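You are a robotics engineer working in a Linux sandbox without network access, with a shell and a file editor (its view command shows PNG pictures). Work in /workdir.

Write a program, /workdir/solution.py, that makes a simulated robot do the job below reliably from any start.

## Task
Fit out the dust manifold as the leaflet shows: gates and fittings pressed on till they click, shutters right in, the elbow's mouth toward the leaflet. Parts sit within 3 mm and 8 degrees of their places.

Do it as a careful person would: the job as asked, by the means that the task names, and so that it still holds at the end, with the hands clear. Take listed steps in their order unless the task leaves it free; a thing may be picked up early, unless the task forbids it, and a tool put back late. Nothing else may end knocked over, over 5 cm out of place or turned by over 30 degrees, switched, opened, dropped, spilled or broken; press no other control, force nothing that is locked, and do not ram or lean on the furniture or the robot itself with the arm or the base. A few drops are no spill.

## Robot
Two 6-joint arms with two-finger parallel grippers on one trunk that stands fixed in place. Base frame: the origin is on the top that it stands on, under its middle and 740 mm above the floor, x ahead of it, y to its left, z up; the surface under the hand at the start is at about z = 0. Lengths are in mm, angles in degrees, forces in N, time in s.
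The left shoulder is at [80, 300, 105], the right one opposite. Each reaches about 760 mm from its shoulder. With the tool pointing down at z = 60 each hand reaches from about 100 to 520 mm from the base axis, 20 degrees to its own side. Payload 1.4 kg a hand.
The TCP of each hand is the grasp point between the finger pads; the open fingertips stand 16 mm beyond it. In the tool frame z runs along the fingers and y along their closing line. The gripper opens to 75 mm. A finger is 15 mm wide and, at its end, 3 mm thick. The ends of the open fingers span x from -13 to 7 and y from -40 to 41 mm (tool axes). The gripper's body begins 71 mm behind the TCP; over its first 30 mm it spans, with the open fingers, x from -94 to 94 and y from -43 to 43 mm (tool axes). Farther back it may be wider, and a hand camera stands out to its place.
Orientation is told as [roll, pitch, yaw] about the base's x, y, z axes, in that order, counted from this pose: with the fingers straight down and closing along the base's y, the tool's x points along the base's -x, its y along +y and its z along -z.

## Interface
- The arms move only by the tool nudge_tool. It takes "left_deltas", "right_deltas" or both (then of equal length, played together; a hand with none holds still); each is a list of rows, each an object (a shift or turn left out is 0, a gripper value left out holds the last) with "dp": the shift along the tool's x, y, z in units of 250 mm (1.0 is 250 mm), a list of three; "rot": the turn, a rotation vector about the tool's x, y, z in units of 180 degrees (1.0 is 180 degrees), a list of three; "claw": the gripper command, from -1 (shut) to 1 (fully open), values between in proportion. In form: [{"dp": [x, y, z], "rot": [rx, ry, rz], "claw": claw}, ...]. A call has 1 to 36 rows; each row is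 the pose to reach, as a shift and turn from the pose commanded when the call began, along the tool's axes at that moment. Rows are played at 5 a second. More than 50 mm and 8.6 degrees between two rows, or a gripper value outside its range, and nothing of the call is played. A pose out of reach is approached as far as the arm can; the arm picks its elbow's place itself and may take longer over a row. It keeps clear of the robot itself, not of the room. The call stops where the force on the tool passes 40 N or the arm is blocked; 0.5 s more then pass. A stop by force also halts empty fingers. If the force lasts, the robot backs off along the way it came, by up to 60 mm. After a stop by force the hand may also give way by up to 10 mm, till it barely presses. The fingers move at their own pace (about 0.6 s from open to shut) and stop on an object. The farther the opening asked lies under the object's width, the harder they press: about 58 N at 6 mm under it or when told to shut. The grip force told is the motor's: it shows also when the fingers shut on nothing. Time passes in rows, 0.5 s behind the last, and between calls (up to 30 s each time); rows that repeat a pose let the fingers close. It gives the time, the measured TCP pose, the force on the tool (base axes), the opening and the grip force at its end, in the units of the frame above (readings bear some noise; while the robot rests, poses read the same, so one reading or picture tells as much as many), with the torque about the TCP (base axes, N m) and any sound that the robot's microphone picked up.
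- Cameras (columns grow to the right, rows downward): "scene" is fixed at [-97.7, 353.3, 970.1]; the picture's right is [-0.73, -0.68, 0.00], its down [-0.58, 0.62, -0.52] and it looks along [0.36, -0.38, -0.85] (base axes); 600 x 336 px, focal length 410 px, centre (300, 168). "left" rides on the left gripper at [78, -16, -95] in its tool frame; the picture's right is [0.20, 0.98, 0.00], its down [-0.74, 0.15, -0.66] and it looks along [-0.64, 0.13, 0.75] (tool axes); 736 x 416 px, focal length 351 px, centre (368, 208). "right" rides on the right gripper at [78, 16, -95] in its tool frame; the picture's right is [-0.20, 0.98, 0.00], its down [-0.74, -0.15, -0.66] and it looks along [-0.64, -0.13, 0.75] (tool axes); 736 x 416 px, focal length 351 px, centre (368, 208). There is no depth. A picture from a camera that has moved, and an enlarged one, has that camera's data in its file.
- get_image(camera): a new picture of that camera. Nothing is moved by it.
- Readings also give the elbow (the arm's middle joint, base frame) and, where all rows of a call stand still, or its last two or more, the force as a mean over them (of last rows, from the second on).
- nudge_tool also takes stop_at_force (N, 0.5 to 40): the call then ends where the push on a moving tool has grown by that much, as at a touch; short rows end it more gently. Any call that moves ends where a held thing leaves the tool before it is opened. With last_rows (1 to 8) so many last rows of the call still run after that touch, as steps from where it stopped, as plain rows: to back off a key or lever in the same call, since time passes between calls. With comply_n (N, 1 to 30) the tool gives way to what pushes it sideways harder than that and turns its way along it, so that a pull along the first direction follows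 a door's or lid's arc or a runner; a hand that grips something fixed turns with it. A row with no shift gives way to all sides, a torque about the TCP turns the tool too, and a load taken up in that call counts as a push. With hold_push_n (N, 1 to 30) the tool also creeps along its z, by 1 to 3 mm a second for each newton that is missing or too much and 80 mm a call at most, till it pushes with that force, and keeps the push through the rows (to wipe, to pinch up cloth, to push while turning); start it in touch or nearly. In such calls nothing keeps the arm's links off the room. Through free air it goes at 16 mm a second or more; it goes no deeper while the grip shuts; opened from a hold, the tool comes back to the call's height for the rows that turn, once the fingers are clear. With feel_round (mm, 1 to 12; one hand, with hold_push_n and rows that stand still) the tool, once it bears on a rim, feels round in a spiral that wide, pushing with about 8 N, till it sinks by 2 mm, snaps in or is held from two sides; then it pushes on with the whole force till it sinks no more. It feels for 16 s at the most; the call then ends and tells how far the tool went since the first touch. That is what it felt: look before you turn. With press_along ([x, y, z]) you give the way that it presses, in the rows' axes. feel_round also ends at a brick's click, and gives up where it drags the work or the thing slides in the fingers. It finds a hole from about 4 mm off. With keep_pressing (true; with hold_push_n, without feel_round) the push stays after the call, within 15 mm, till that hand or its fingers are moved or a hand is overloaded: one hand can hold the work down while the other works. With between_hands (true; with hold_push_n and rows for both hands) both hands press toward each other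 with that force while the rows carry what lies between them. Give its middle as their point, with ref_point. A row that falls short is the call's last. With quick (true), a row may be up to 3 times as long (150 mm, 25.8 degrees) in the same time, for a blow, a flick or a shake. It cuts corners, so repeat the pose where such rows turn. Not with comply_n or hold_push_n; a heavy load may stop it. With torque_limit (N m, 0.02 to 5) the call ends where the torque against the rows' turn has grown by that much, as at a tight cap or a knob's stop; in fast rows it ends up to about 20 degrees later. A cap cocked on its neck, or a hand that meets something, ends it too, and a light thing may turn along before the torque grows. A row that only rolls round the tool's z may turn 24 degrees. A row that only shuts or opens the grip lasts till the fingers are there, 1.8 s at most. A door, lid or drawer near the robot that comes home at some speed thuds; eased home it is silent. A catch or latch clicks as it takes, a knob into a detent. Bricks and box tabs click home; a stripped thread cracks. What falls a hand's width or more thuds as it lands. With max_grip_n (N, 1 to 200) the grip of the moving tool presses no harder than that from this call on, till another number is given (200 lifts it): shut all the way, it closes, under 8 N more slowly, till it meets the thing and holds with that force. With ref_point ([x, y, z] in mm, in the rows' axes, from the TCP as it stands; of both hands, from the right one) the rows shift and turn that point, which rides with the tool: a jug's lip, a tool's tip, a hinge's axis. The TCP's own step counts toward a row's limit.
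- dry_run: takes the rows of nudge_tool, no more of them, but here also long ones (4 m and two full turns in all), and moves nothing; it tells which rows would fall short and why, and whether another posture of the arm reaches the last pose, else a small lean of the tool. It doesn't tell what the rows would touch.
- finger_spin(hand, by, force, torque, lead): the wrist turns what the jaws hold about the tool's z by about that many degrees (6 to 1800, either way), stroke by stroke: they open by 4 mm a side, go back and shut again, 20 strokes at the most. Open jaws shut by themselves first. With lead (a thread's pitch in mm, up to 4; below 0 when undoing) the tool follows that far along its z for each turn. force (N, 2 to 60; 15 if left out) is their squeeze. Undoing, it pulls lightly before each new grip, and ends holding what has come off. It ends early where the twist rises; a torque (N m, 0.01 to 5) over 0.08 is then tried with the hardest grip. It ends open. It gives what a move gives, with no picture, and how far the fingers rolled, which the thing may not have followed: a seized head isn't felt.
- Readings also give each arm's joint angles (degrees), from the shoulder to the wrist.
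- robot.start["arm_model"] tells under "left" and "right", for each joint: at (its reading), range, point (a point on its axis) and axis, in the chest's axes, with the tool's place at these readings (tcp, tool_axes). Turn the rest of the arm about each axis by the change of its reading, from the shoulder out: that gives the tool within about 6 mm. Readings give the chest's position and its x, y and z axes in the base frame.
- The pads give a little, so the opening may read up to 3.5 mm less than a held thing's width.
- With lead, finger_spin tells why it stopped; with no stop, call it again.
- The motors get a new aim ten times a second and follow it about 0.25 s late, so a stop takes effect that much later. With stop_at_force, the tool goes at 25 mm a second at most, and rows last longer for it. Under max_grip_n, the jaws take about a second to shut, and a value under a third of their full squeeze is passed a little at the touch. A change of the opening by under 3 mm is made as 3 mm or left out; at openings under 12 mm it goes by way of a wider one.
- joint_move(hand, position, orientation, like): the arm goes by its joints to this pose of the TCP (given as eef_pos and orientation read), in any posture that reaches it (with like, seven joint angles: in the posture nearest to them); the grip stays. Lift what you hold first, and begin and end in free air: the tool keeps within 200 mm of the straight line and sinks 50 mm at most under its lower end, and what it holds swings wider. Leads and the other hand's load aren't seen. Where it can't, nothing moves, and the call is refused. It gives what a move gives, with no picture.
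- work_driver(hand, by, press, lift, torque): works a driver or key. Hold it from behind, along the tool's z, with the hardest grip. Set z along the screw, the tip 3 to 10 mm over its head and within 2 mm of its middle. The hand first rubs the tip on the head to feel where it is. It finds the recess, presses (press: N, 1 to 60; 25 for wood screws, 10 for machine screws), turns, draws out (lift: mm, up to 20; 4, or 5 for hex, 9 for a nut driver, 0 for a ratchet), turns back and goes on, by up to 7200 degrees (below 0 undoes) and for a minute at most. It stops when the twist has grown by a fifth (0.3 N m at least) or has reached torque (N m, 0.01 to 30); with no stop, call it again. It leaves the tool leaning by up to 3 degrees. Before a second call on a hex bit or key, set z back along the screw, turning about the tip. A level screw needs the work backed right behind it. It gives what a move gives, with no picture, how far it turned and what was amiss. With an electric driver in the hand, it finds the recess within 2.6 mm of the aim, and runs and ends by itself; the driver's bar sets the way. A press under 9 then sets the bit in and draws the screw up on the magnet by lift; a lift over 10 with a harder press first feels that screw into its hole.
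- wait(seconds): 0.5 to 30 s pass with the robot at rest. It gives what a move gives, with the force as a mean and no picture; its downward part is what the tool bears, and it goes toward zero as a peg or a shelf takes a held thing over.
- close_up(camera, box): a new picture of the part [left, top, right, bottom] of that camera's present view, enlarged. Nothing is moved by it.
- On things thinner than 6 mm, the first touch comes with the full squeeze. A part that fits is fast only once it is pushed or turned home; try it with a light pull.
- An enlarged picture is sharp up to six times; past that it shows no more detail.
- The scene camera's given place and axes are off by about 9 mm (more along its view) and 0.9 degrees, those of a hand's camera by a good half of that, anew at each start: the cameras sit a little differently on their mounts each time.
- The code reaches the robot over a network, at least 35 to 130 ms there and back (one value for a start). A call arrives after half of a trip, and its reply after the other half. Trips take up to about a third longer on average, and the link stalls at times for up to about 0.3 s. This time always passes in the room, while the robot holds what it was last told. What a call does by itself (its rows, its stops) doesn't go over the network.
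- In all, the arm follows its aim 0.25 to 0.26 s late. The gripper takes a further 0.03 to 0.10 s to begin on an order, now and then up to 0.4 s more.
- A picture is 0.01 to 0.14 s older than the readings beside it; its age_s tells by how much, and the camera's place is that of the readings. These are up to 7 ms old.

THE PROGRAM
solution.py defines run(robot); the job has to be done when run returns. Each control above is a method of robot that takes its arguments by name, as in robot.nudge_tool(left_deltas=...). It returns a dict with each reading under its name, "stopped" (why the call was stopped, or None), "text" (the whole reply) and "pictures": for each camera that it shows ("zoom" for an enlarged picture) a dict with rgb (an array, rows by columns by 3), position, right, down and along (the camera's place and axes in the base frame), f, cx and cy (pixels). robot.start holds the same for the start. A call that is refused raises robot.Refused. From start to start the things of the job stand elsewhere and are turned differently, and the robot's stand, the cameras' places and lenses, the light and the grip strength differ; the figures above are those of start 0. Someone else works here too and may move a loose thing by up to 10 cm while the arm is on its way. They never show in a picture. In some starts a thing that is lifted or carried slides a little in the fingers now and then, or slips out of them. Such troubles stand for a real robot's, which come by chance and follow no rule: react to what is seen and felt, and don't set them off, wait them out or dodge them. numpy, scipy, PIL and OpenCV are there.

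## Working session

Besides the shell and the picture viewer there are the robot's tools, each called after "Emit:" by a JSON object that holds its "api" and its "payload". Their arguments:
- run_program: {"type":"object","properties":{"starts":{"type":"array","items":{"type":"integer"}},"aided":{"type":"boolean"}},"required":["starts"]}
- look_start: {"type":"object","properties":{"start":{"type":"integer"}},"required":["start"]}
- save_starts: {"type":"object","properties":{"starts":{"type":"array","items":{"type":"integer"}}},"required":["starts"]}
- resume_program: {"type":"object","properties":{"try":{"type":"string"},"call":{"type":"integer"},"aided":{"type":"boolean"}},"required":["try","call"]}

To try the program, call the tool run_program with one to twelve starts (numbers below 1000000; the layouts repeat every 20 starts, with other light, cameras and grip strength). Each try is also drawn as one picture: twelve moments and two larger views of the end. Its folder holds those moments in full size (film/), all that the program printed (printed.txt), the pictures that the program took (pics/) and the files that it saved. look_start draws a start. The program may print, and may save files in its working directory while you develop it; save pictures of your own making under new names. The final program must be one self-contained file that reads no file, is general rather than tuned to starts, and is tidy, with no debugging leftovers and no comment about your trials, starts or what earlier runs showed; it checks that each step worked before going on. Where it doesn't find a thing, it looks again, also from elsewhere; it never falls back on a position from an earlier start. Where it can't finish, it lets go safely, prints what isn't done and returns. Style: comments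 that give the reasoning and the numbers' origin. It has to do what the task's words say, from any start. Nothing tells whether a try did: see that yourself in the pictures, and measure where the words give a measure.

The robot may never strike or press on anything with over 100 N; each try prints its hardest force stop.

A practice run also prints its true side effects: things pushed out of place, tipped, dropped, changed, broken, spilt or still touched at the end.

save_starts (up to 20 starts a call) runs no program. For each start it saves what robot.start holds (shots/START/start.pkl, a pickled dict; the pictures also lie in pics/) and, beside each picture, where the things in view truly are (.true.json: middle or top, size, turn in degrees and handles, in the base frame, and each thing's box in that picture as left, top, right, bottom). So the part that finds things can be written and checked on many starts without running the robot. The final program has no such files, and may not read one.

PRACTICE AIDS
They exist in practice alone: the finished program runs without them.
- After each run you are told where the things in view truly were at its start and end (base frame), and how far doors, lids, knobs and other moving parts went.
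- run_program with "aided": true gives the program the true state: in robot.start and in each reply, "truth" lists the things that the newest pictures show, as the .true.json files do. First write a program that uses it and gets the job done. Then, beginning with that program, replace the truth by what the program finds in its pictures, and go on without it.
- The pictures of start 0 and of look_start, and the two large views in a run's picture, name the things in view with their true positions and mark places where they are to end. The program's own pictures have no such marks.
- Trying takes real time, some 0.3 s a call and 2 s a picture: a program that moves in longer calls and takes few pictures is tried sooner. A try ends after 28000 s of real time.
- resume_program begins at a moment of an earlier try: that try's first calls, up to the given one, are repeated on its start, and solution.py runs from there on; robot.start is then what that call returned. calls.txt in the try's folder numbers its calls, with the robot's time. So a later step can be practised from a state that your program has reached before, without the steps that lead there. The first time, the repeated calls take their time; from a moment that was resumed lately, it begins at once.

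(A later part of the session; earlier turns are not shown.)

Emit:
{"api": "run_program", "payload": {"starts": [41,42,43,44,45,46,50,56,58,59,35,37], "aided": true}}

```text
start 41: the program ran to its end; ended at 1767 s after 807 calls; force stops 0; side effects: none; picture: runs/023_start41/film.png
truly, at the start (base frame, mm): gate shutter middle [271.0, 31.0, 10.0], turned -110.0 degrees; gate shutter middle [265.0, -89.0, 10.0], turned -77.0 degrees; gate shutter middle [244.0, 349.0, 10.0], turned 33.0 degrees; gate shutter middle [323.0, -339.0, 10.0], turned -58.0 degrees; red blast gate middle [345.0, -177.0, 25.0], turned -157.0 degrees; black elbow middle [522.0, 278.0, 23.0], turned 101.0 degrees; yellow blast gate middle [366.0, -13.0, 25.0], turned -94.0 degrees; grey reducer middle [484.0, -423.0, 21.0], turned 38.0 degrees; green blast gate middle [245.0, -192.0, 25.0], turned 126.0 degrees; ribbed hose cuff middle [231.0, 238.0, 27.0], turned -167.0 degrees; blue blast gate middle [357.0, 170.0, 25.0], turned 168.0 degrees; blanking cap middle [267.0, -489.0, 12.0], turned -75.0 degrees; pointed infill middle [380.0, -546.0, 10.0], turned 0.0 degrees; pointed infill middle [500.0, -546.0, 10.0], turned 0.0 degrees; under bar middle [438.0, -596.0, 10.0], turned 0.0 degrees; leaflet middle [656.0, -70.0, 133.0], turned -89.0 degrees
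truly, at the end (base frame, mm): gate shutter middle [458.0, 85.0, 88.0], turned -90.0 degrees; gate shutter middle [300.0, -174.0, 22.0], turned -87.0 degrees; gate shutter middle [244.0, 349.0, 10.0], turned 33.0 degrees; gate shutter middle [323.0, -339.0, 10.0], turned -58.0 degrees; red blast gate middle [470.0, 85.0, 82.0], turned -90.0 degrees; black elbow middle [522.0, 278.0, 23.0], turned 101.0 degrees; yellow blast gate middle [470.0, -5.0, 82.0], turned -90.0 degrees; grey reducer middle [484.0, -423.0, 21.0], turned 38.0 degrees; green blast gate middle [470.0, -95.0, 82.0], turned -90.0 degrees; ribbed hose cuff middle [231.0, 238.0, 27.0], turned -167.0 degrees; blue blast gate middle [343.0, -172.0, 29.0], turned -86.0 degrees; blanking cap middle [267.0, -489.0, 12.0], turned -75.0 degrees; pointed infill middle [380.0, -546.0, 10.0], turned 0.0 degrees; halved infill middle [265.0, -630.0, 10.0], turned -90.0 degrees; under bar middle [438.0, -596.0, 10.0], turned 0.0 degrees; pointed infill middle [500.0, -546.0, 10.0], turned 0.0 degrees
Setback: the blue gate cannot be made out in the hand.
  [409] heard: pop
The blue gate has come off.
Setback: the blue gate cannot be made out in the hand.
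Setback: the seat of the blue gate cannot be made out.
Setback: the blue gate is not where it was.
Setback: the blue gate is not where it was.
Setback: the blue gate is not where it was.
Setback: the blue gate is not where it was.
Setback: the blue gate is not where it was.
Setback: the blue gate is not where it was.
Setback: the blue gate is not where it was.
Setback: the blue gate is not where it was.
Setback: the blue gate is not where it was.
Setback: the blue gate is not where it was.
Setback: the blue gate is not where it was.
Setback: the blue gate is not where it was.
Setback: the blue gate is not where it was.
Setback: the blue gate is not where it was.
Setback: the blue gate is not where it was.
Setback: the blue gate is not where it was.
Setback: the blue gate is not where it was.
Setback: the blue gate is not where it was.
Setback: the blue gate is not where it was.
Setback: the blue gate is not where it was.
Setback: the blue gate is not where it was.
Setback: the blue gate is not where it was.
Setback: the blue gate is not where it was.
Giving up: there were too many setbacks.
Not done: the blue gate is not fitted; the steel shutter is not fitted; the steel shutter is not fitted; the black elbow is not fitted; the grey reducer is not fitted; the orange cuff is not fitted; the white cap is not fitted; the shutter at the red port was not seen to be right in; the shutter at the yellow port was not seen to be right in; the shutter at the green port was not seen to be right in; the shutter at the blue port was not seen to be right in.
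807 1767.0 1629 275

start 42: the program ran to its end; ended at 3297 s after 1336 calls; force stops 0; side effects: none; picture: runs/023_start42/film.png
truly, at the start (base frame, mm): gate shutter middle [242.0, 118.0, 10.0], turned 2.0 degrees; gate shutter middle [226.0, -28.0, 10.0], turned -87.0 degrees; gate shutter middle [311.0, 427.0, 10.0], turned -84.0 degrees; gate shutter middle [260.0, -316.0, 10.0], turned -178.0 degrees; red blast gate middle [339.0, -58.0, 25.0], turned -80.0 degrees; black elbow middle [428.0, 340.0, 23.0], turned -41.0 degrees; yellow blast gate middle [363.0, 97.0, 25.0], turned 45.0 degrees; grey reducer middle [452.0, -198.0, 21.0], turned 11.0 degrees; green blast gate middle [353.0, -173.0, 25.0], turned 113.0 degrees; ribbed hose cuff middle [522.0, 438.0, 27.0], turned 92.0 degrees; blue blast gate middle [255.0, 249.0, 25.0], turned -132.0 degrees; blanking cap middle [503.0, -345.0, 12.0], turned 126.0 degrees; pointed infill middle [380.0, -446.0, 10.0], turned 0.0 degrees; pointed infill middle [500.0, -446.0, 10.0], turned 0.0 degrees; under bar middle [438.0, -496.0, 10.0], turned 0.0 degrees; under bar middle [438.0, -540.0, 10.0], turned 0.0 degrees
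truly, at the end (base frame, mm): gate shutter middle [242.0, 118.0, 10.0], turned 2.0 degrees; gate shutter middle [226.0, -28.0, 10.0], turned -87.0 degrees; gate shutter middle [311.0, 427.0, 10.0], turned -84.0 degrees; gate shutter middle [260.0, -316.0, 10.0], turned -178.0 degrees; red blast gate middle [470.0, 185.0, 82.0], turned -90.0 degrees; black elbow middle [428.0, 340.0, 23.0], turned -41.0 degrees; yellow blast gate middle [356.0, 119.0, 29.0], turned -79.0 degrees; grey reducer middle [452.0, -198.0, 21.0], turned 11.0 degrees; green blast gate middle [470.0, 5.0, 82.0], turned -90.0 degrees; ribbed hose cuff middle [522.0, 438.0, 27.0], turned 92.0 degrees; blue blast gate middle [470.0, -85.0, 82.0], turned -90.0 degrees; blanking cap middle [503.0, -345.0, 12.0], turned 126.0 degrees; pointed infill middle [380.0, -446.0, 10.0], turned 0.0 degrees; halved infill middle [265.0, -530.0, 10.0], turned -90.0 degrees; under bar middle [438.0, -496.0, 10.0], turned 0.0 degrees; under bar middle [438.0, -540.0, 10.0], turned 0.0 degrees
  [195] stopped: stopped in row 5 (left hand): the held thing left the tool; the commanded pose is now the measured one
Setback: the left arm was stopped: stopped in row 5 (left hand): the held thing left the tool; the commanded pose is now the measured one.
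Setback: no way is found to take the yellow gate.
Setback: no way is found to take the yellow gate.
Setback: no way is found to take the yellow gate.
Setback: no way is found to take the yellow gate.
Setback: no way is found to take the yellow gate.
Setback: no way is found to take the yellow gate.
Setback: no way is found to take the yellow gate.
Setback: no way is found to take the yellow gate.
Setback: no way is found to take the yellow gate.
Setback: no way is found to take the yellow gate.
Setback: no way is found to take the yellow gate.
Setback: no way is found to take the yellow gate.
Setback: no way is found to take the yellow gate.
Setback: no way is found to take the yellow gate.
Setback: the yellow gate is not where it was.
Setback: the yellow gate is not where it was.
Setback: the yellow gate is not where it was.
Setback: the yellow gate is not where it was.
Setback: the yellow gate is not where it was.
Setback: the yellow gate is not where it was.
Setback: the yellow gate is not where it was.
Setback: the yellow gate is not where it was.
Setback: the yellow gate is not where it was.
Setback: the yellow gate is not where it was.
Setback: the yellow gate is not where it was.
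Giving up: there were too many setbacks.
Not done: the yellow gate is not fitted; the steel shutter is not fitted; the steel shutter is not fitted; the steel shutter is not fitted; the steel shutter is not fitted; the black elbow is not fitted; the grey reducer is not fitted; the orange cuff is not fitted; the white cap is not fitted; the shutter at the red port was not seen to be right in; the shutter at the yellow port was not seen to be right in; the shutter at the green port was not seen to be right in; the shutter at the blue port was not seen to be right in.
1336 3296.5 2417 476

start 43: the program ran to its end; ended at 3968 s after 2241 calls; force stops 0; side effects: none; picture: runs/023_start43/film.png
truly, at the start (base frame, mm): gate shutter middle [262.0, 51.0, 10.0], turned 79.0 degrees; gate shutter middle [192.0, -36.0, 10.0], turned -81.0 degrees; gate shutter middle [238.0, 305.0, 10.0], turned -42.0 degrees; gate shutter middle [266.0, -397.0, 10.0], turned 62.0 degrees; red blast gate middle [279.0, -148.0, 25.0], turned 48.0 degrees; black elbow middle [465.0, 301.0, 23.0], turned 60.0 degrees; yellow blast gate middle [290.0, 148.0, 25.0], turned -117.0 degrees; grey reducer middle [531.0, -282.0, 21.0], turned 125.0 degrees; green blast gate middle [215.0, -250.0, 25.0], turned 139.0 degrees; ribbed hose cuff middle [330.0, 297.0, 27.0], turned -117.0 degrees; blue blast gate middle [154.0, 183.0, 25.0], turned 117.0 degrees; blanking cap middle [417.0, -376.0, 12.0], turned 44.0 degrees; pointed infill middle [450.0, -496.0, 10.0], turned 0.0 degrees; pointed infill middle [330.0, -496.0, 10.0], turned 0.0 degrees; under bar middle [388.0, -546.0, 10.0], turned 0.0 degrees; under bar middle [388.0, -590.0, 10.0], turned 0.0 degrees
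truly, at the end (base frame, mm): gate shutter middle [408.0, 45.0, 88.0], turned -90.0 degrees; gate shutter middle [408.0, -45.0, 88.0], turned -90.0 degrees; gate shutter middle [408.0, -135.0, 88.0], turned -90.0 degrees; gate shutter middle [258.0, -57.0, 10.0], turned 172.0 degrees; red blast gate middle [420.0, 135.0, 82.0], turned -89.0 degrees; black elbow middle [465.0, 301.0, 23.0], turned 60.0 degrees; yellow blast gate middle [420.0, 45.0, 82.0], turned -90.0 degrees; grey reducer middle [531.0, -282.0, 21.0], turned 125.0 degrees; green blast gate middle [420.0, -45.0, 82.0], turned -90.0 degrees; ribbed hose cuff middle [330.0, 297.0, 27.0], turned -117.0 degrees; blue blast gate middle [420.0, -135.0, 82.0], turned -90.0 degrees; blanking cap middle [417.0, -376.0, 12.0], turned 44.0 degrees; pointed infill middle [330.0, -496.0, 10.0], turned 0.0 degrees; under bar middle [388.0, -546.0, 10.0], turned 0.0 degrees; pointed infill middle [450.0, -496.0, 10.0], turned 0.0 degrees; under bar middle [388.0, -590.0, 10.0], turned 0.0 degrees
Setback: the green gate cannot be made out in the hand.
Setback: the steel shutter does not go into its seat.
Setback: the steel shutter cannot be made out in the hand.
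Setback: the left arm finds no way.
Setback: the steel shutter does not go into its seat.
Setback: the steel shutter cannot be made out in the hand.
Setback: the steel shutter cannot be made out in the hand.
Setback: the steel shutter does not go into its seat.
Setback: the left arm finds no way.
Setback: a shutter jams.
Setback: the steel shutter cannot be made out in the hand.
Setback: the right arm cannot reach along a straight line.
Setback: the left arm finds no way.
Setback: the steel shutter cannot be made out in the hand.
Setback: the steel shutter is not where it was.
Setback: the steel shutter is not where it was.
Not done: the steel shutter is not fitted; the black elbow is not fitted; the grey reducer is not fitted; the orange cuff is not fitted; the white cap is not fitted; the shutter at the red port was not seen to be right in; the shutter at the yellow port was not seen to be right in; the shutter at the green port was not seen to be right in; the shutter at the blue port was not seen to be right in.
2241 3967.8 3353 318

start 44: the program ran to its end; ended at 500 s after 255 calls; force stops 0; side effects: none; picture: runs/023_start44/film.png
truly, at the start (base frame, mm): gate shutter middle [260.0, 61.0, 10.0], turned -73.0 degrees; gate shutter middle [188.0, -59.0, 10.0], turned -101.0 degrees; gate shutter middle [164.0, 224.0, 10.0], turned 10.0 degrees; gate shutter middle [161.0, -239.0, 10.0], turned -101.0 degrees; red blast gate middle [319.0, -25.0, 25.0], turned 175.0 degrees; black elbow middle [391.0, 367.0, 23.0], turned 27.0 degrees; yellow blast gate middle [277.0, 199.0, 25.0], turned 124.0 degrees; grey reducer middle [318.0, -321.0, 21.0], turned -166.0 degrees; green blast gate middle [298.0, -143.0, 25.0], turned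 -110.0 degrees; ribbed hose cuff middle [282.0, 310.0, 27.0], turned 62.0 degrees; blue blast gate middle [404.0, 260.0, 25.0], turned 156.0 degrees; blanking cap middle [411.0, -395.0, 12.0], turned -84.0 degrees; pointed infill middle [450.0, -496.0, 10.0], turned 0.0 degrees; pointed infill middle [330.0, -496.0, 10.0], turned 0.0 degrees; under bar middle [388.0, -546.0, 10.0], turned 0.0 degrees; under bar middle [388.0, -590.0, 10.0], turned 0.0 degrees
truly, at the end (base frame, mm): gate shutter middle [260.0, 61.0, 10.0], turned -73.0 degrees; gate shutter middle [188.0, -59.0, 10.0], turned -101.0 degrees; gate shutter middle [164.0, 224.0, 10.0], turned 10.0 degrees; gate shutter middle [161.0, -239.0, 10.0], turned -101.0 degrees; red blast gate middle [285.0, -213.0, 30.0], turned -178.0 degrees; black elbow middle [391.0, 367.0, 23.0], turned 27.0 degrees; yellow blast gate middle [277.0, 199.0, 25.0], turned 124.0 degrees; grey reducer middle [318.0, -321.0, 21.0], turned -166.0 degrees; green blast gate middle [420.0, -45.0, 82.0], turned -90.0 degrees; ribbed hose cuff middle [282.0, 310.0, 27.0], turned 62.0 degrees; blue blast gate middle [404.0, 260.0, 25.0], turned 156.0 degrees; blanking cap middle [411.0, -395.0, 12.0], turned -84.0 degrees; pointed infill middle [330.0, -496.0, 10.0], turned 0.0 degrees; under bar middle [388.0, -546.0, 10.0], turned 0.0 degrees; pointed infill middle [450.0, -496.0, 10.0], turned 0.0 degrees; halved infill middle [215.0, -580.0, 10.0], turned -90.0 degrees
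Setback: the red gate cannot be made out in the hand.
Setback: the red gate cannot be made out in the hand.
Setback: the red gate is not where it was.
Setback: the red gate is not where it was.
Setback: the red gate is not where it was.
Setback: the red gate is not where it was.
Setback: the red gate is not where it was.
Setback: the red gate is not where it was.
Setback: the red gate is not where it was.
Setback: the red gate is not where it was.
Setback: the red gate is not where it was.
Setback: the red gate is not where it was.
Setback: the red gate is not where it was.
Setback: the red gate is not where it was.
Setback: the red gate is not where it was.
Setback: the red gate is not where it was.
Setback: the red gate is not where it was.
Setback: the red gate is not where it was.
Setback: the red gate is not where it was.
Setback: the red gate is not where it was.
Setback: the red gate is not where it was.
Setback: the red gate is not where it was.
Setback: the red gate is not where it was.
Setback: the red gate is not where it was.
Setback: the red gate is not where it was.
Setback: the red gate is not where it was.
Giving up: there were too many setbacks.
Not done: the red gate is not fitted; the yellow gate is not fitted; the blue gate is not fitted; the steel shutter is not fitted; the steel shutter is not fitted; the steel shutter is not fitted; the steel shutter is not fitted; the black elbow is not fitted; the grey reducer is not fitted; the orange cuff is not fitted; the white cap is not fitted; the shutter at the red port was not seen to be right in; the shutter at the yellow port was not seen to be right in; the shutter at the green port was not seen to be right in; the shutter at the blue port was not seen to be right in.
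255 500.4 631 101

start 45: the program ran to its end; ended at 1818 s after 988 calls; force stops 0; side effects: none; picture: runs/023_start45/film.png
truly, at the start (base frame, mm): gate shutter middle [178.0, 68.0, 10.0], turned -89.0 degrees; gate shutter middle [168.0, -83.0, 10.0], turned -79.0 degrees; gate shutter middle [257.0, 385.0, 10.0], turned -95.0 degrees; gate shutter middle [6.0, -153.0, 10.0], turned -143.0 degrees; red blast gate middle [281.0, -65.0, 25.0], turned 127.0 degrees; black elbow middle [567.0, 355.0, 23.0], turned 100.0 degrees; yellow blast gate middle [275.0, 95.0, 25.0], turned 72.0 degrees; grey reducer middle [498.0, -214.0, 21.0], turned 36.0 degrees; green blast gate middle [228.0, -167.0, 25.0], turned 177.0 degrees; ribbed hose cuff middle [129.0, 140.0, 27.0], turned 171.0 degrees; blanking cap middle [277.0, -423.0, 12.0], turned 111.0 degrees; pointed infill middle [400.0, -496.0, 10.0], turned 0.0 degrees; pointed infill middle [280.0, -496.0, 10.0], turned 0.0 degrees; leaflet middle [552.0, 55.0, 133.0], turned -90.0 degrees; under bar middle [338.0, -546.0, 10.0], turned 0.0 degrees; under bar middle [338.0, -590.0, 10.0], turned 0.0 degrees
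truly, at the end (base frame, mm): gate shutter middle [178.0, 68.0, 10.0], turned -89.0 degrees; gate shutter middle [168.0, -83.0, 10.0], turned -79.0 degrees; gate shutter middle [257.0, 385.0, 10.0], turned -95.0 degrees; gate shutter middle [6.0, -153.0, 10.0], turned -143.0 degrees; red blast gate middle [370.0, 135.0, 82.0], turned -90.0 degrees; black elbow middle [567.0, 355.0, 23.0], turned 100.0 degrees; yellow blast gate middle [370.0, 45.0, 82.0], turned -90.0 degrees; grey reducer middle [498.0, -214.0, 21.0], turned 36.0 degrees; green blast gate middle [370.0, -45.0, 82.0], turned -90.0 degrees; ribbed hose cuff middle [166.0, 125.0, 23.0], turned 59.0 degrees; blue blast gate middle [200.0, 217.0, 25.0], turned -74.0 degrees; blanking cap middle [277.0, -423.0, 12.0], turned 111.0 degrees; pointed infill middle [280.0, -496.0, 10.0], turned 0.0 degrees; under bar middle [338.0, -546.0, 10.0], turned 0.0 degrees; pointed infill middle [400.0, -496.0, 10.0], turned 0.0 degrees; under bar middle [338.0, -590.0, 10.0], turned 0.0 degrees
Setback: the red gate is not where it was.
Setback: the green gate cannot be made out in the hand.
Setback: the red gate cannot be made out in the hand.
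Setback: the blue gate cannot be made out in the hand.
Setback: the blue gate cannot be made out in the hand.
Setback: the blue gate cannot be made out in the hand.
Setback: the yellow gate cannot be made out in the hand.
Setback: the yellow gate cannot be made out in the hand.
Setback: the blue gate does not go into its seat.
Setback: the blue gate cannot be made out in the hand.
Setback: the blue gate cannot be made out in the hand.
Setback: the blue gate cannot be made out in the hand.
Setback: the blue gate cannot be made out in the hand.
Setback: the blue gate cannot be made out in the hand.
Setback: the blue gate cannot be made out in the hand.
Setback: the blue gate cannot be made out in the hand.
Setback: the blue gate cannot be made out in the hand.
Setback: the blue gate cannot be made out in the hand.
Setback: the blue gate cannot be made out in the hand.
Setback: the blue gate cannot be made out in the hand.
Setback: the blue gate cannot be made out in the hand.
Setback: the blue gate cannot be made out in the hand.
Setback: the blue gate cannot be made out in the hand.
Setback: the blue gate cannot be made out in the hand.
Setback: the blue gate cannot be made out in the hand.
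Setback: the blue gate cannot be made out in the hand.
Giving up: there were too many setbacks.
Not done: the blue gate is not fitted; the steel shutter is not fitted; the steel shutter is not fitted; the steel shutter is not fitted; the steel shutter is not fitted; the black elbow is not fitted; the grey reducer is not fitted; the orange cuff is not fitted; the white cap is not fitted; the shutter at the red port was not seen to be right in; the shutter at the yellow port was not seen to be right in; the shutter at the green port was not seen to be right in; the shutter at the blue port was not seen to be right in.
988 1818.0 1807 226

start 46: the program ran to its end; ended at 610 s after 313 calls; force stops 0; side effects: none; picture: runs/023_start46/film.png
truly, at the start (base frame, mm): gate shutter middle [327.0, 78.0, 10.0], turned -96.0 degrees; gate shutter middle [213.0, -21.0, 10.0], turned 178.0 degrees; gate shutter middle [311.0, 442.0, 10.0], turned 25.0 degrees; gate shutter middle [274.0, -219.0, 10.0], turned -152.0 degrees; black elbow middle [585.0, 467.0, 23.0], turned -129.0 degrees; yellow blast gate middle [337.0, 238.0, 25.0], turned -101.0 degrees; grey reducer middle [499.0, -384.0, 21.0], turned -177.0 degrees; green blast gate middle [439.0, -208.0, 25.0], turned -63.0 degrees; ribbed hose cuff middle [188.0, 198.0, 27.0], turned -54.0 degrees; blue blast gate middle [449.0, 322.0, 25.0], turned -42.0 degrees; blanking cap middle [550.0, -250.0, 12.0], turned -4.0 degrees; pointed infill middle [380.0, -446.0, 10.0], turned 0.0 degrees; pointed infill middle [500.0, -446.0, 10.0], turned 0.0 degrees; under bar middle [438.0, -496.0, 10.0], turned 0.0 degrees; under bar middle [438.0, -540.0, 10.0], turned 0.0 degrees; halved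 infill middle [265.0, -530.0, 10.0], turned -90.0 degrees
truly, at the end (base frame, mm): gate shutter middle [327.0, 76.0, 10.0], turned -97.0 degrees; gate shutter middle [213.0, -21.0, 10.0], turned 178.0 degrees; gate shutter middle [311.0, 442.0, 10.0], turned 25.0 degrees; gate shutter middle [274.0, -219.0, 10.0], turned -152.0 degrees; red blast gate middle [470.0, 185.0, 82.0], turned -90.0 degrees; black elbow middle [585.0, 467.0, 23.0], turned -129.0 degrees; yellow blast gate middle [470.0, 95.0, 82.0], turned -89.0 degrees; grey reducer middle [499.0, -384.0, 21.0], turned -177.0 degrees; green blast gate middle [470.0, 5.0, 82.0], turned -89.0 degrees; blue blast gate middle [442.0, 333.0, 25.0], turned -50.0 degrees; blanking cap middle [550.0, -250.0, 12.0], turned -4.0 degrees; pointed infill middle [380.0, -446.0, 10.0], turned 0.0 degrees; halved infill middle [265.0, -530.0, 10.0], turned -90.0 degrees; under bar middle [438.0, -496.0, 10.0], turned 0.0 degrees; under bar middle [438.0, -540.0, 10.0], turned 0.0 degrees; pointed infill middle [500.0, -446.0, 10.0], turned 0.0 degrees
Setback: the green gate is not where it was.
Setback: the green gate is not where it was.
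Setback: the green gate is not where it was.
Setback: the green gate is not where it was.
Setback: the seat of the red gate cannot be made out.
Setback: the seat of the red gate cannot be made out.
Setback: the fingers missed the blue gate.
Setback: the blue gate is not where it was.
Setback: the blue gate is not where it was.
Setback: the blue gate is not where it was.
Setback: the blue gate is not where it was.
Setback: the blue gate is not where it was.
Setback: the blue gate is not where it was.
Setback: the blue gate is not where it was.
Setback: the blue gate is not where it was.
Setback: the blue gate is not where it was.
Setback: the blue gate is not where it was.
Setback: the blue gate is not where it was.
Setback: the blue gate is not where it was.
Setback: the blue gate is not where it was.
Setback: the blue gate is not where it was.
Setback: the blue gate is not where it was.
Setback: the blue gate is not where it was.
Setback: the blue gate is not where it was.
Setback: the blue gate is not where it was.
Setback: the blue gate is not where it was.
Giving up: there were too many setbacks.
Not done: the blue gate is not fitted; the steel shutter is not fitted; the steel shutter is not fitted; the steel shutter is not fitted; the steel shutter is not fitted; the black elbow is not fitted; the grey reducer is not fitted; the orange cuff is not fitted; the white cap is not fitted; the shutter at the red port was not seen to be right in; the shutter at the yellow port was not seen to be right in; the shutter at the green port was not seen to be right in; the shutter at the blue port was not seen to be right in.
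313 610.0 791 114

start 50: the program ran to its end; ended at 1258 s after 617 calls; force stops 0; side effects: none; picture: runs/023_start50/film.png
truly, at the start (base frame, mm): gate shutter middle [237.0, 38.0, 10.0], turned -75.0 degrees; gate shutter middle [343.0, -4.0, 10.0], turned -107.0 degrees; gate shutter middle [231.0, 289.0, 10.0], turned -11.0 degrees; gate shutter middle [146.0, -204.0, 10.0], turned -63.0 degrees; red blast gate middle [334.0, -121.0, 25.0], turned -151.0 degrees; black elbow middle [449.0, 268.0, 23.0], turned -86.0 degrees; yellow blast gate middle [300.0, 127.0, 25.0], turned -72.0 degrees; grey reducer middle [215.0, -300.0, 21.0], turned 106.0 degrees; green blast gate middle [362.0, -215.0, 25.0], turned -8.0 degrees; ribbed hose cuff middle [236.0, 386.0, 27.0], turned 166.0 degrees; blue blast gate middle [336.0, 266.0, 25.0], turned 142.0 degrees; blanking cap middle [454.0, -275.0, 12.0], turned 11.0 degrees; pointed infill middle [380.0, -496.0, 10.0], turned 0.0 degrees; pointed infill middle [500.0, -496.0, 10.0], turned 0.0 degrees; under bar middle [438.0, -546.0, 10.0], turned 0.0 degrees; under bar middle [438.0, -590.0, 10.0], turned 0.0 degrees
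truly, at the end (base frame, mm): gate shutter middle [458.0, -135.0, 88.0], turned -90.0 degrees; gate shutter middle [458.0, 135.0, 88.0], turned -90.0 degrees; gate shutter middle [458.0, -45.0, 88.0], turned -90.0 degrees; gate shutter middle [458.0, 45.0, 88.0], turned -90.0 degrees; red blast gate middle [470.0, 135.0, 82.0], turned -90.0 degrees; black elbow middle [480.0, 135.0, 126.0], turned -89.0 degrees; yellow blast gate middle [470.0, 45.0, 82.0], turned -90.0 degrees; grey reducer middle [470.0, 45.0, 120.0], turned -104.0 degrees; green blast gate middle [470.0, -45.0, 82.0], turned -90.0 degrees; ribbed hose cuff middle [470.0, -45.0, 116.0], turned 153.0 degrees; blue blast gate middle [470.0, -135.0, 82.0], turned -90.0 degrees; blanking cap middle [470.0, -135.0, 101.0], turned -30.0 degrees; pointed infill middle [380.0, -496.0, 10.0], turned 0.0 degrees; under bar middle [438.0, -546.0, 10.0], turned 0.0 degrees; pointed infill middle [500.0, -496.0, 10.0], turned 0.0 degrees; under bar middle [438.0, -590.0, 10.0], turned 0.0 degrees
Setback: the yellow gate is not where it was.
The manifold is fitted out.
617 1258.3 1248 146

start 56: the program ran to its end; ended at 4034 s after 2286 calls; force stops 0; side effects: none; picture: runs/023_start56/film.png
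truly, at the start (base frame, mm): gate shutter middle [254.0, -187.0, 10.0], turned -96.0 degrees; gate shutter middle [250.0, -340.0, 10.0], turned -80.0 degrees; gate shutter middle [146.0, 18.0, 10.0], turned 95.0 degrees; red blast gate middle [378.0, -280.0, 25.0], turned 168.0 degrees; black elbow middle [511.0, 126.0, 23.0], turned -64.0 degrees; yellow blast gate middle [388.0, -116.0, 25.0], turned 101.0 degrees; grey reducer middle [635.0, -623.0, 21.0], turned -70.0 degrees; green blast gate middle [270.0, -490.0, 25.0], turned -69.0 degrees; ribbed hose cuff middle [132.0, 141.0, 27.0], turned 61.0 degrees; blue blast gate middle [227.0, -106.0, 25.0], turned -69.0 degrees; blanking cap middle [55.0, -459.0, 12.0], turned 32.0 degrees; model slat middle [346.0, 409.0, 5.0], turned 0.0 degrees; model slat middle [354.0, 456.0, 5.0], turned 0.0 degrees; model slat middle [342.0, 503.0, 5.0], turned 0.0 degrees; leaflet middle [656.0, -259.0, 133.0], turned -87.0 degrees
truly, at the end (base frame, mm): gate shutter middle [458.0, -115.0, 88.0], turned -91.0 degrees; gate shutter middle [250.0, -340.0, 10.0], turned -80.0 degrees; gate shutter middle [331.0, 73.0, 10.0], turned -27.0 degrees; gate shutter middle [211.0, -521.0, 10.0], turned -28.0 degrees; red blast gate middle [470.0, -115.0, 82.0], turned -91.0 degrees; black elbow middle [511.0, 126.0, 23.0], turned -64.0 degrees; yellow blast gate middle [470.0, -205.0, 82.0], turned -90.0 degrees; grey reducer middle [635.0, -623.0, 21.0], turned -70.0 degrees; green blast gate middle [470.0, -295.0, 82.0], turned -90.0 degrees; blue blast gate middle [470.0, -385.0, 82.0], turned -90.0 degrees; blanking cap middle [55.0, -459.0, 12.0], turned 32.0 degrees; model slat middle [346.0, 409.0, 5.0], turned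 0.0 degrees; pointed infill middle [380.0, -746.0, 10.0], turned 0.0 degrees
Setback: the green gate cannot be made out in the hand.
Setback: the blue gate cannot be made out in the hand.
Setback: the right arm finds no way.
Setback: the steel shutter is not where it was.
Setback: the steel shutter cannot be made out in the hand.
Setback: the steel shutter does not go into its seat.
Setback: the right arm finds no way.
Setback: the right arm finds no way.
Setback: the seat of the steel shutter cannot be made out.
Setback: the seat of the steel shutter cannot be made out.
Setback: the steel shutter cannot be made out in the hand.
  [839] stopped: stopped in row 6 (right hand): the held thing left the tool; the commanded pose is now the measured one
Setback: the right arm was stopped: stopped in row 6 (right hand): the held thing left the tool; the commanded pose is now the measured one.
Setback: the steel shutter does not go into its seat.
  [946] right hand out of reach, approached as far as the arm can: row 1 (row 1: the arm would meet the robot's body; short by 4.0 mm and 1.0 degrees)
Setback: the right arm was stopped: right hand out of reach, approached as far as the arm can.
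  [1368] stopped: stopped in row 5 (left hand): the held thing left the tool; the commanded pose is now the measured one
Setback: the left arm was stopped: stopped in row 5 (left hand): the held thing left the tool; the commanded pose is now the measured one.
  [1544] stopped: stopped in row 5 (left hand): the held thing left the tool; the commanded pose is now the measured one
Setback: the left arm was stopped: stopped in row 5 (left hand): the held thing left the tool; the commanded pose is now the measured one.
  [2282] stopped: stopped in row 5 (left hand): the held thing left the tool; the commanded pose is now the measured one
Setback: the left arm was stopped: stopped in row 5 (left hand): the held thing left the tool; the commanded pose is now the measured one.
Not done: the steel shutter is not fitted; the steel shutter is not fitted; the steel shutter is not fitted; the black elbow is not fitted; the grey reducer is not fitted; the orange cuff is not fitted; the white cap is not fitted; the shutter at the red port was not seen to be right in; the shutter at the yellow port was not seen to be right in; the shutter at the green port was not seen to be right in; the shutter at the blue port was not seen to be right in.
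2286 4034.0 3564 386

start 58: the program ran to its end; ended at 4517 s after 2068 calls; force stops 0; side effects: none; picture: runs/023_start58/film.png
truly, at the start (base frame, mm): gate shutter middle [337.0, 83.0, 10.0], turned -103.0 degrees; gate shutter middle [222.0, -39.0, 10.0], turned -173.0 degrees; gate shutter middle [284.0, 369.0, 10.0], turned -50.0 degrees; red blast gate middle [346.0, -65.0, 25.0], turned -62.0 degrees; black elbow middle [639.0, 335.0, 23.0], turned -132.0 degrees; yellow blast gate middle [337.0, 172.0, 25.0], turned -123.0 degrees; grey reducer middle [504.0, -263.0, 21.0], turned -113.0 degrees; green blast gate middle [346.0, -186.0, 25.0], turned 20.0 degrees; ribbed hose cuff middle [220.0, 93.0, 27.0], turned 166.0 degrees; blue blast gate middle [447.0, 358.0, 25.0], turned -80.0 degrees; blanking cap middle [187.0, -137.0, 12.0], turned 174.0 degrees; pointed infill middle [380.0, -446.0, 10.0], turned 0.0 degrees; pointed infill middle [500.0, -446.0, 10.0], turned 0.0 degrees; under bar middle [438.0, -496.0, 10.0], turned 0.0 degrees; under bar middle [438.0, -540.0, 10.0], turned 0.0 degrees; halved infill middle [265.0, -530.0, 10.0], turned -90.0 degrees
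truly, at the end (base frame, mm): gate shutter middle [428.0, 185.0, 88.0], turned -91.0 degrees; gate shutter middle [323.0, -40.0, 10.0], turned 175.0 degrees; gate shutter middle [308.0, -259.0, 10.0], turned 171.0 degrees; gate shutter middle [458.0, 5.0, 88.0], turned -90.0 degrees; red blast gate middle [470.0, 185.0, 82.0], turned -90.0 degrees; black elbow middle [639.0, 335.0, 23.0], turned -132.0 degrees; yellow blast gate middle [470.0, 95.0, 82.0], turned -90.0 degrees; grey reducer middle [504.0, -263.0, 21.0], turned -113.0 degrees; green blast gate middle [470.0, 5.0, 82.0], turned -90.0 degrees; ribbed hose cuff middle [220.0, 93.0, 27.0], turned 166.0 degrees; blue blast gate middle [470.0, -85.0, 82.0], turned -85.0 degrees; blanking cap middle [187.0, -137.0, 12.0], turned 174.0 degrees; pointed infill middle [380.0, -446.0, 10.0], turned 0.0 degrees; halved infill middle [265.0, -530.0, 10.0], turned -90.0 degrees; under bar middle [438.0, -496.0, 10.0], turned 0.0 degrees; under bar middle [438.0, -540.0, 10.0], turned 0.0 degrees
ow 4 (left hand): the held thing left the tool; the commanded pose is now the measured one
Setback: the left arm was stopped: stopped in row 4 (left hand): the held thing left the tool; the commanded pose is now the measured one.
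Setback: the steel shutter does not go into its seat.
Setback: the steel shutter does not go into its seat.
Setback: the fingers missed the steel shutter.
  [777] stopped: stopped in row 3 (left hand): the held thing left the tool; the commanded pose is now the measured one
Setback: the left arm was stopped: stopped in row 3 (left hand): the held thing left the tool; the commanded pose is now the measured one.
Setback: the fingers missed the steel shutter.
Setback: the fingers missed the steel shutter.
  [993] stopped: stopped in row 8 (left hand): the held thing left the tool; the commanded pose is now the measured one
  [993] heard: thud
Setback: the left arm was stopped: stopped in row 8 (left hand): the held thing left the tool; the commanded pose is now the measured one.
Setback: the steel shutter cannot be made out in the hand.
Setback: the steel shutter does not go into its seat.
Setback: the steel shutter cannot be made out in the hand.
  [1427] right hand out of reach, approached as far as the arm can: row 14 (row 14: joint 6 at its end (1 is at the shoulder); short by 8.0 mm and 3.0 degrees)
Setback: the right arm was stopped: right hand out of reach, approached as far as the arm can.
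  [1428] right hand out of reach, approached as far as the arm can: row 2 (row 2: joint 6 at its end (1 is at the shoulder); short by 7.0 mm and 0.0 degrees)
Setback: a shutter jams.
Setback: the seat of the steel shutter cannot be made out.
Setback: the right arm finds no way.
Setback: the fingers missed the steel shutter.
Setback: the seat of the steel shutter cannot be made out.
Setback: the right arm finds no way.
Setback: the steel shutter cannot be made out in the hand.
Setback: the fingers missed the steel shutter.
Giving up: there were too many setbacks.
Not done: the steel shutter is not fitted; the steel shutter is not fitted; the steel shutter is not fitted; the black elbow is not fitted; the grey reducer is not fitted; the orange cuff is not fitted; the white cap is not fitted; the shutter at the red port was not seen to be right in; the shutter at the yellow port was not seen to be right in; the shutter at the green port was not seen to be right in; the shutter at the blue port was not seen to be right in.
2068 4516.5 3471 422

start 59: the program ran to its end; ended at 3877 s after 2095 calls; force stops 0; side effects: none; picture: runs/023_start59/film.png
truly, at the start (base frame, mm): gate shutter middle [199.0, 112.0, 10.0], turned 93.0 degrees; gate shutter middle [261.0, -8.0, 10.0], turned -122.0 degrees; gate shutter middle [252.0, 344.0, 10.0], turned -163.0 degrees; gate shutter middle [195.0, -210.0, 10.0], turned -42.0 degrees; black elbow middle [450.0, 325.0, 23.0], turned 138.0 degrees; yellow blast gate middle [342.0, 149.0, 25.0], turned 8.0 degrees; grey reducer middle [566.0, -284.0, 21.0], turned 3.0 degrees; green blast gate middle [476.0, -266.0, 25.0], turned 179.0 degrees; ribbed hose cuff middle [494.0, 436.0, 27.0],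 turned 145.0 degrees; blue blast gate middle [239.0, 195.0, 25.0], turned -66.0 degrees; blanking cap middle [324.0, -323.0, 12.0], turned -92.0 degrees; pointed infill middle [380.0, -446.0, 10.0], turned 0.0 degrees; pointed infill middle [500.0, -446.0, 10.0], turned 0.0 degrees; under bar middle [438.0, -496.0, 10.0], turned 0.0 degrees; under bar middle [438.0, -540.0, 10.0], turned 0.0 degrees; frame stile middle [428.0, -592.0, 10.0], turned 0.0 degrees
truly, at the end (base frame, mm): gate shutter middle [457.0, -86.0, 88.0], turned -90.0 degrees; gate shutter middle [458.0, 95.0, 88.0], turned -90.0 degrees; gate shutter middle [458.0, 185.0, 88.0], turned -90.0 degrees; gate shutter middle [458.0, 5.0, 88.0], turned -90.0 degrees; red blast gate middle [470.0, 185.0, 82.0], turned -90.0 degrees; black elbow middle [448.0, 319.0, 23.0], turned 140.0 degrees; yellow blast gate middle [470.0, 95.0, 82.0], turned -89.0 degrees; grey reducer middle [357.0, 65.0, 31.0], turned -151.0 degrees; green blast gate middle [470.0, 5.0, 82.0], turned -90.0 degrees; ribbed hose cuff middle [470.0, 5.0, 116.0], turned 132.0 degrees; blue blast gate middle [469.0, -85.0, 82.0], turned -90.0 degrees; blanking cap middle [469.0, -85.0, 101.0], turned -155.0 degrees; pointed infill middle [380.0, -446.0, 10.0], turned 0.0 degrees; halved infill middle [265.0, -530.0, 10.0], turned -90.0 degrees; under bar middle [438.0, -496.0, 10.0], turned 0.0 degrees; under bar middle [438.0, -540.0, 10.0], turned 0.0 degrees
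.
  [570] stopped: stopped in row 5 (right hand): the held thing left the tool; the commanded pose is now the measured one
  [570] heard: thud
Setback: the right arm was stopped: stopped in row 5 (right hand): the held thing left the tool; the commanded pose is now the measured one.
  [589] stopped: stopped in row 16 (right hand): the held thing left the tool; the commanded pose is now the measured one
Setback: the right arm was stopped: stopped in row 16 (right hand): the held thing left the tool; the commanded pose is now the measured one.
Setback: the steel shutter does not go into its seat.
Setback: a shutter jams.
Setback: the steel shutter cannot be made out in the hand.
  [869] heard: pop
The green gate has come off.
Setback: the steel shutter does not go into its seat.
Setback: the steel shutter does not go into its seat.
Setback: the white cap cannot be made out in the hand.
Setback: the white cap cannot be made out in the hand.
Setback: the white cap cannot be made out in the hand.
  [1174] stopped: stopped in row 18 (right hand): the held thing left the tool; the commanded pose is now the measured one
Setback: the right arm was stopped: stopped in row 18 (right hand): the held thing left the tool; the commanded pose is now the measured one.
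Setback: the black elbow is not where it was.
  [1308] stopped: stopped in row 6 (right hand): the held thing left the tool; the commanded pose is now the measured one
  [1308] heard: thud
Setback: the right arm was stopped: stopped in row 6 (right hand): the held thing left the tool; the commanded pose is now the measured one.
Setback: the grey reducer is not where it was.
Setback: the grey reducer does not go into its seat.
Setback: the grey reducer does not go into its seat.
Setback: the grey reducer does not go into its seat.
Setback: the grey reducer does not go into its seat.
Setback: the grey reducer does not go into its seat.
Setback: the grey reducer cannot be made out in the hand.
Setback: the grey reducer does not go into its seat.
Setback: the grey reducer does not go into its seat.
Setback: the grey reducer does not go into its seat.
Giving up: there were too many setbacks.
Not done: the black elbow is not fitted; the grey reducer is not fitted; the shutter at the red port was not seen to be right in; the shutter at the yellow port was not seen to be right in; the shutter at the green port was not seen to be right in; the shutter at the blue port was not seen to be right in.
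2095 3877.2 3729 318

start 35: the program ran to its end; ended at 1576 s after 782 calls; force stops 0; side effects: none; picture: runs/023_start35/film.png
truly, at the start (base frame, mm): gate shutter middle [250.0, 147.0, 10.0], turned -124.0 degrees; gate shutter middle [313.0, -18.0, 10.0], turned -78.0 degrees; gate shutter middle [312.0, 476.0, 10.0], turned -118.0 degrees; red blast gate middle [353.0, -100.0, 25.0], turned -104.0 degrees; black elbow middle [497.0, 391.0, 23.0], turned 146.0 degrees; yellow blast gate middle [383.0, 84.0, 25.0], turned -65.0 degrees; grey reducer middle [504.0, -295.0, 21.0], turned 141.0 degrees; green blast gate middle [379.0, -242.0, 25.0], turned -137.0 degrees; ribbed hose cuff middle [248.0, 235.0, 27.0], turned 120.0 degrees; blue blast gate middle [339.0, 294.0, 25.0], turned -78.0 degrees; blanking cap middle [196.0, -10.0, 12.0], turned -73.0 degrees; pointed infill middle [380.0, -446.0, 10.0], turned 0.0 degrees; pointed infill middle [500.0, -446.0, 10.0], turned 0.0 degrees; under bar middle [438.0, -496.0, 10.0], turned 0.0 degrees; under bar middle [438.0, -540.0, 10.0], turned 0.0 degrees; halved infill middle [265.0, -530.0, 10.0], turned -90.0 degrees
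truly, at the end (base frame, mm): gate shutter middle [458.0, 95.0, 88.0], turned -90.0 degrees; gate shutter middle [458.0, -85.0, 88.0], turned -90.0 degrees; gate shutter middle [458.0, 185.0, 88.0], turned -91.0 degrees; gate shutter middle [458.0, 5.0, 88.0], turned -89.0 degrees; red blast gate middle [470.0, 185.0, 82.0], turned -90.0 degrees; black elbow middle [480.0, 185.0, 126.0], turned -90.0 degrees; grey reducer middle [470.0, 95.0, 120.0], turned -71.0 degrees; green blast gate middle [470.0, 5.0, 82.0], turned -89.0 degrees; blue blast gate middle [470.0, -85.0, 82.0], turned -90.0 degrees; blanking cap middle [470.0, -85.0, 101.0], turned -161.0 degrees; pointed infill middle [380.0, -446.0, 10.0], turned 0.0 degrees; halved infill middle [265.0, -530.0, 10.0], turned -90.0 degrees; under bar middle [438.0, -496.0, 10.0], turned 0.0 degrees; under bar middle [438.0, -540.0, 10.0], turned 0.0 degrees; pointed infill middle [500.0, -446.0, 10.0], turned 0.0 degrees; frame stile middle [428.0, -592.0, 10.0], turned 0.0 degrees
Setback: the fingers missed the steel shutter.
Setback: the steel shutter does not go into its seat.
  [625] stopped: stopped in row 28 (left hand): the arm was blocked; the commanded pose is now the measured one
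Setback: the black elbow is not where it was.
The manifold is fitted out.
782 1575.9 1453 172

start 37: the program ran to its end; ended at 353 s after 148 calls; force stops 0; side effects: none; picture: runs/023_start37/film.png
truly, at the start (base frame, mm): gate shutter middle [276.0, -70.0, 10.0], turned -90.0 degrees; gate shutter middle [206.0, -226.0, 10.0], turned -131.0 degrees; gate shutter middle [304.0, 186.0, 10.0], turned 160.0 degrees; gate shutter middle [175.0, -451.0, 10.0], turned 155.0 degrees; red blast gate middle [321.0, -240.0, 25.0], turned 82.0 degrees; black elbow middle [447.0, 176.0, 23.0], turned 57.0 degrees; grey reducer middle [306.0, -566.0, 21.0], turned -117.0 degrees; green blast gate middle [321.0, -372.0, 25.0], turned -160.0 degrees; ribbed hose cuff middle [145.0, -38.0, 27.0], turned 19.0 degrees; blanking cap middle [465.0, -439.0, 12.0], turned -180.0 degrees; model slat middle [346.0, 509.0, 5.0], turned 0.0 degrees; model slat middle [354.0, 556.0, 5.0], turned 0.0 degrees; leaflet middle [652.0, -139.0, 133.0], turned -94.0 degrees; pointed infill middle [380.0, -646.0, 10.0], turned 0.0 degrees; pointed infill middle [500.0, -646.0, 10.0], turned 0.0 degrees; under bar middle [438.0, -696.0, 10.0], turned 0.0 degrees
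truly, at the end (base frame, mm): gate shutter middle [276.0, -70.0, 10.0], turned -90.0 degrees; gate shutter middle [206.0, -226.0, 10.0], turned -131.0 degrees; gate shutter middle [304.0, 186.0, 10.0], turned 160.0 degrees; gate shutter middle [175.0, -451.0, 10.0], turned 155.0 degrees; red blast gate middle [321.0, -240.0, 25.0], turned 82.0 degrees; black elbow middle [447.0, 176.0, 23.0], turned 57.0 degrees; yellow blast gate middle [384.0, -67.0, 25.0], turned -149.0 degrees; grey reducer middle [306.0, -566.0, 21.0], turned -117.0 degrees; green blast gate middle [321.0, -372.0, 25.0], turned -160.0 degrees; ribbed hose cuff middle [145.0, -38.0, 27.0], turned 19.0 degrees; blue blast gate middle [401.0, 79.0, 25.0], turned 63.0 degrees; blanking cap middle [465.0, -439.0, 12.0], turned -180.0 degrees; pointed infill middle [380.0, -646.0, 10.0], turned 0.0 degrees; halved infill middle [265.0, -730.0, 10.0], turned -90.0 degrees; under bar middle [438.0, -696.0, 10.0], turned 0.0 degrees; pointed infill middle [500.0, -646.0, 10.0], turned 0.0 degrees
Setback: the blue gate is not where it was.
Setback: the blue gate is not where it was.
Setback: the blue gate is not where it was.
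Setback: the blue gate is not where it was.
Setback: the blue gate is not where it was.
Setback: the blue gate is not where it was.
Setback: the blue gate is not where it was.
Setback: the blue gate is not where it was.
Setback: the blue gate is not where it was.
Setback: the blue gate is not where it was.
Setback: the blue gate is not where it was.
Setback: the blue gate is not where it was.
Setback: the blue gate is not where it was.
Setback: the blue gate is not where it was.
Setback: the blue gate is not where it was.
Setback: the blue gate is not where it was.
Setback: the blue gate is not where it was.
Setback: the blue gate is not where it was.
Setback: the blue gate is not where it was.
Setback: the blue gate is not where it was.
Setback: the blue gate is not where it was.
Setback: the blue gate is not where it was.
Setback: the blue gate is not where it was.
Setback: the blue gate is not where it was.
Setback: the blue gate is not where it was.
Setback: the blue gate is not where it was.
Giving up: there were too many setbacks.
Not done: the red gate is not fitted; the yellow gate is not fitted; the green gate is not fitted; the blue gate is not fitted; the steel shutter is not fitted; the steel shutter is not fitted; the steel shutter is not fitted; the steel shutter is not fitted; the black elbow is not fitted; the grey reducer is not fitted; the orange cuff is not fitted; the white cap is not fitted; the shutter at the red port was not seen to be right in; the shutter at the yellow port was not seen to be right in; the shutter at the green port was not seen to be right in; the shutter at the blue port was not seen to be right in.
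148 353.1 450 104
```

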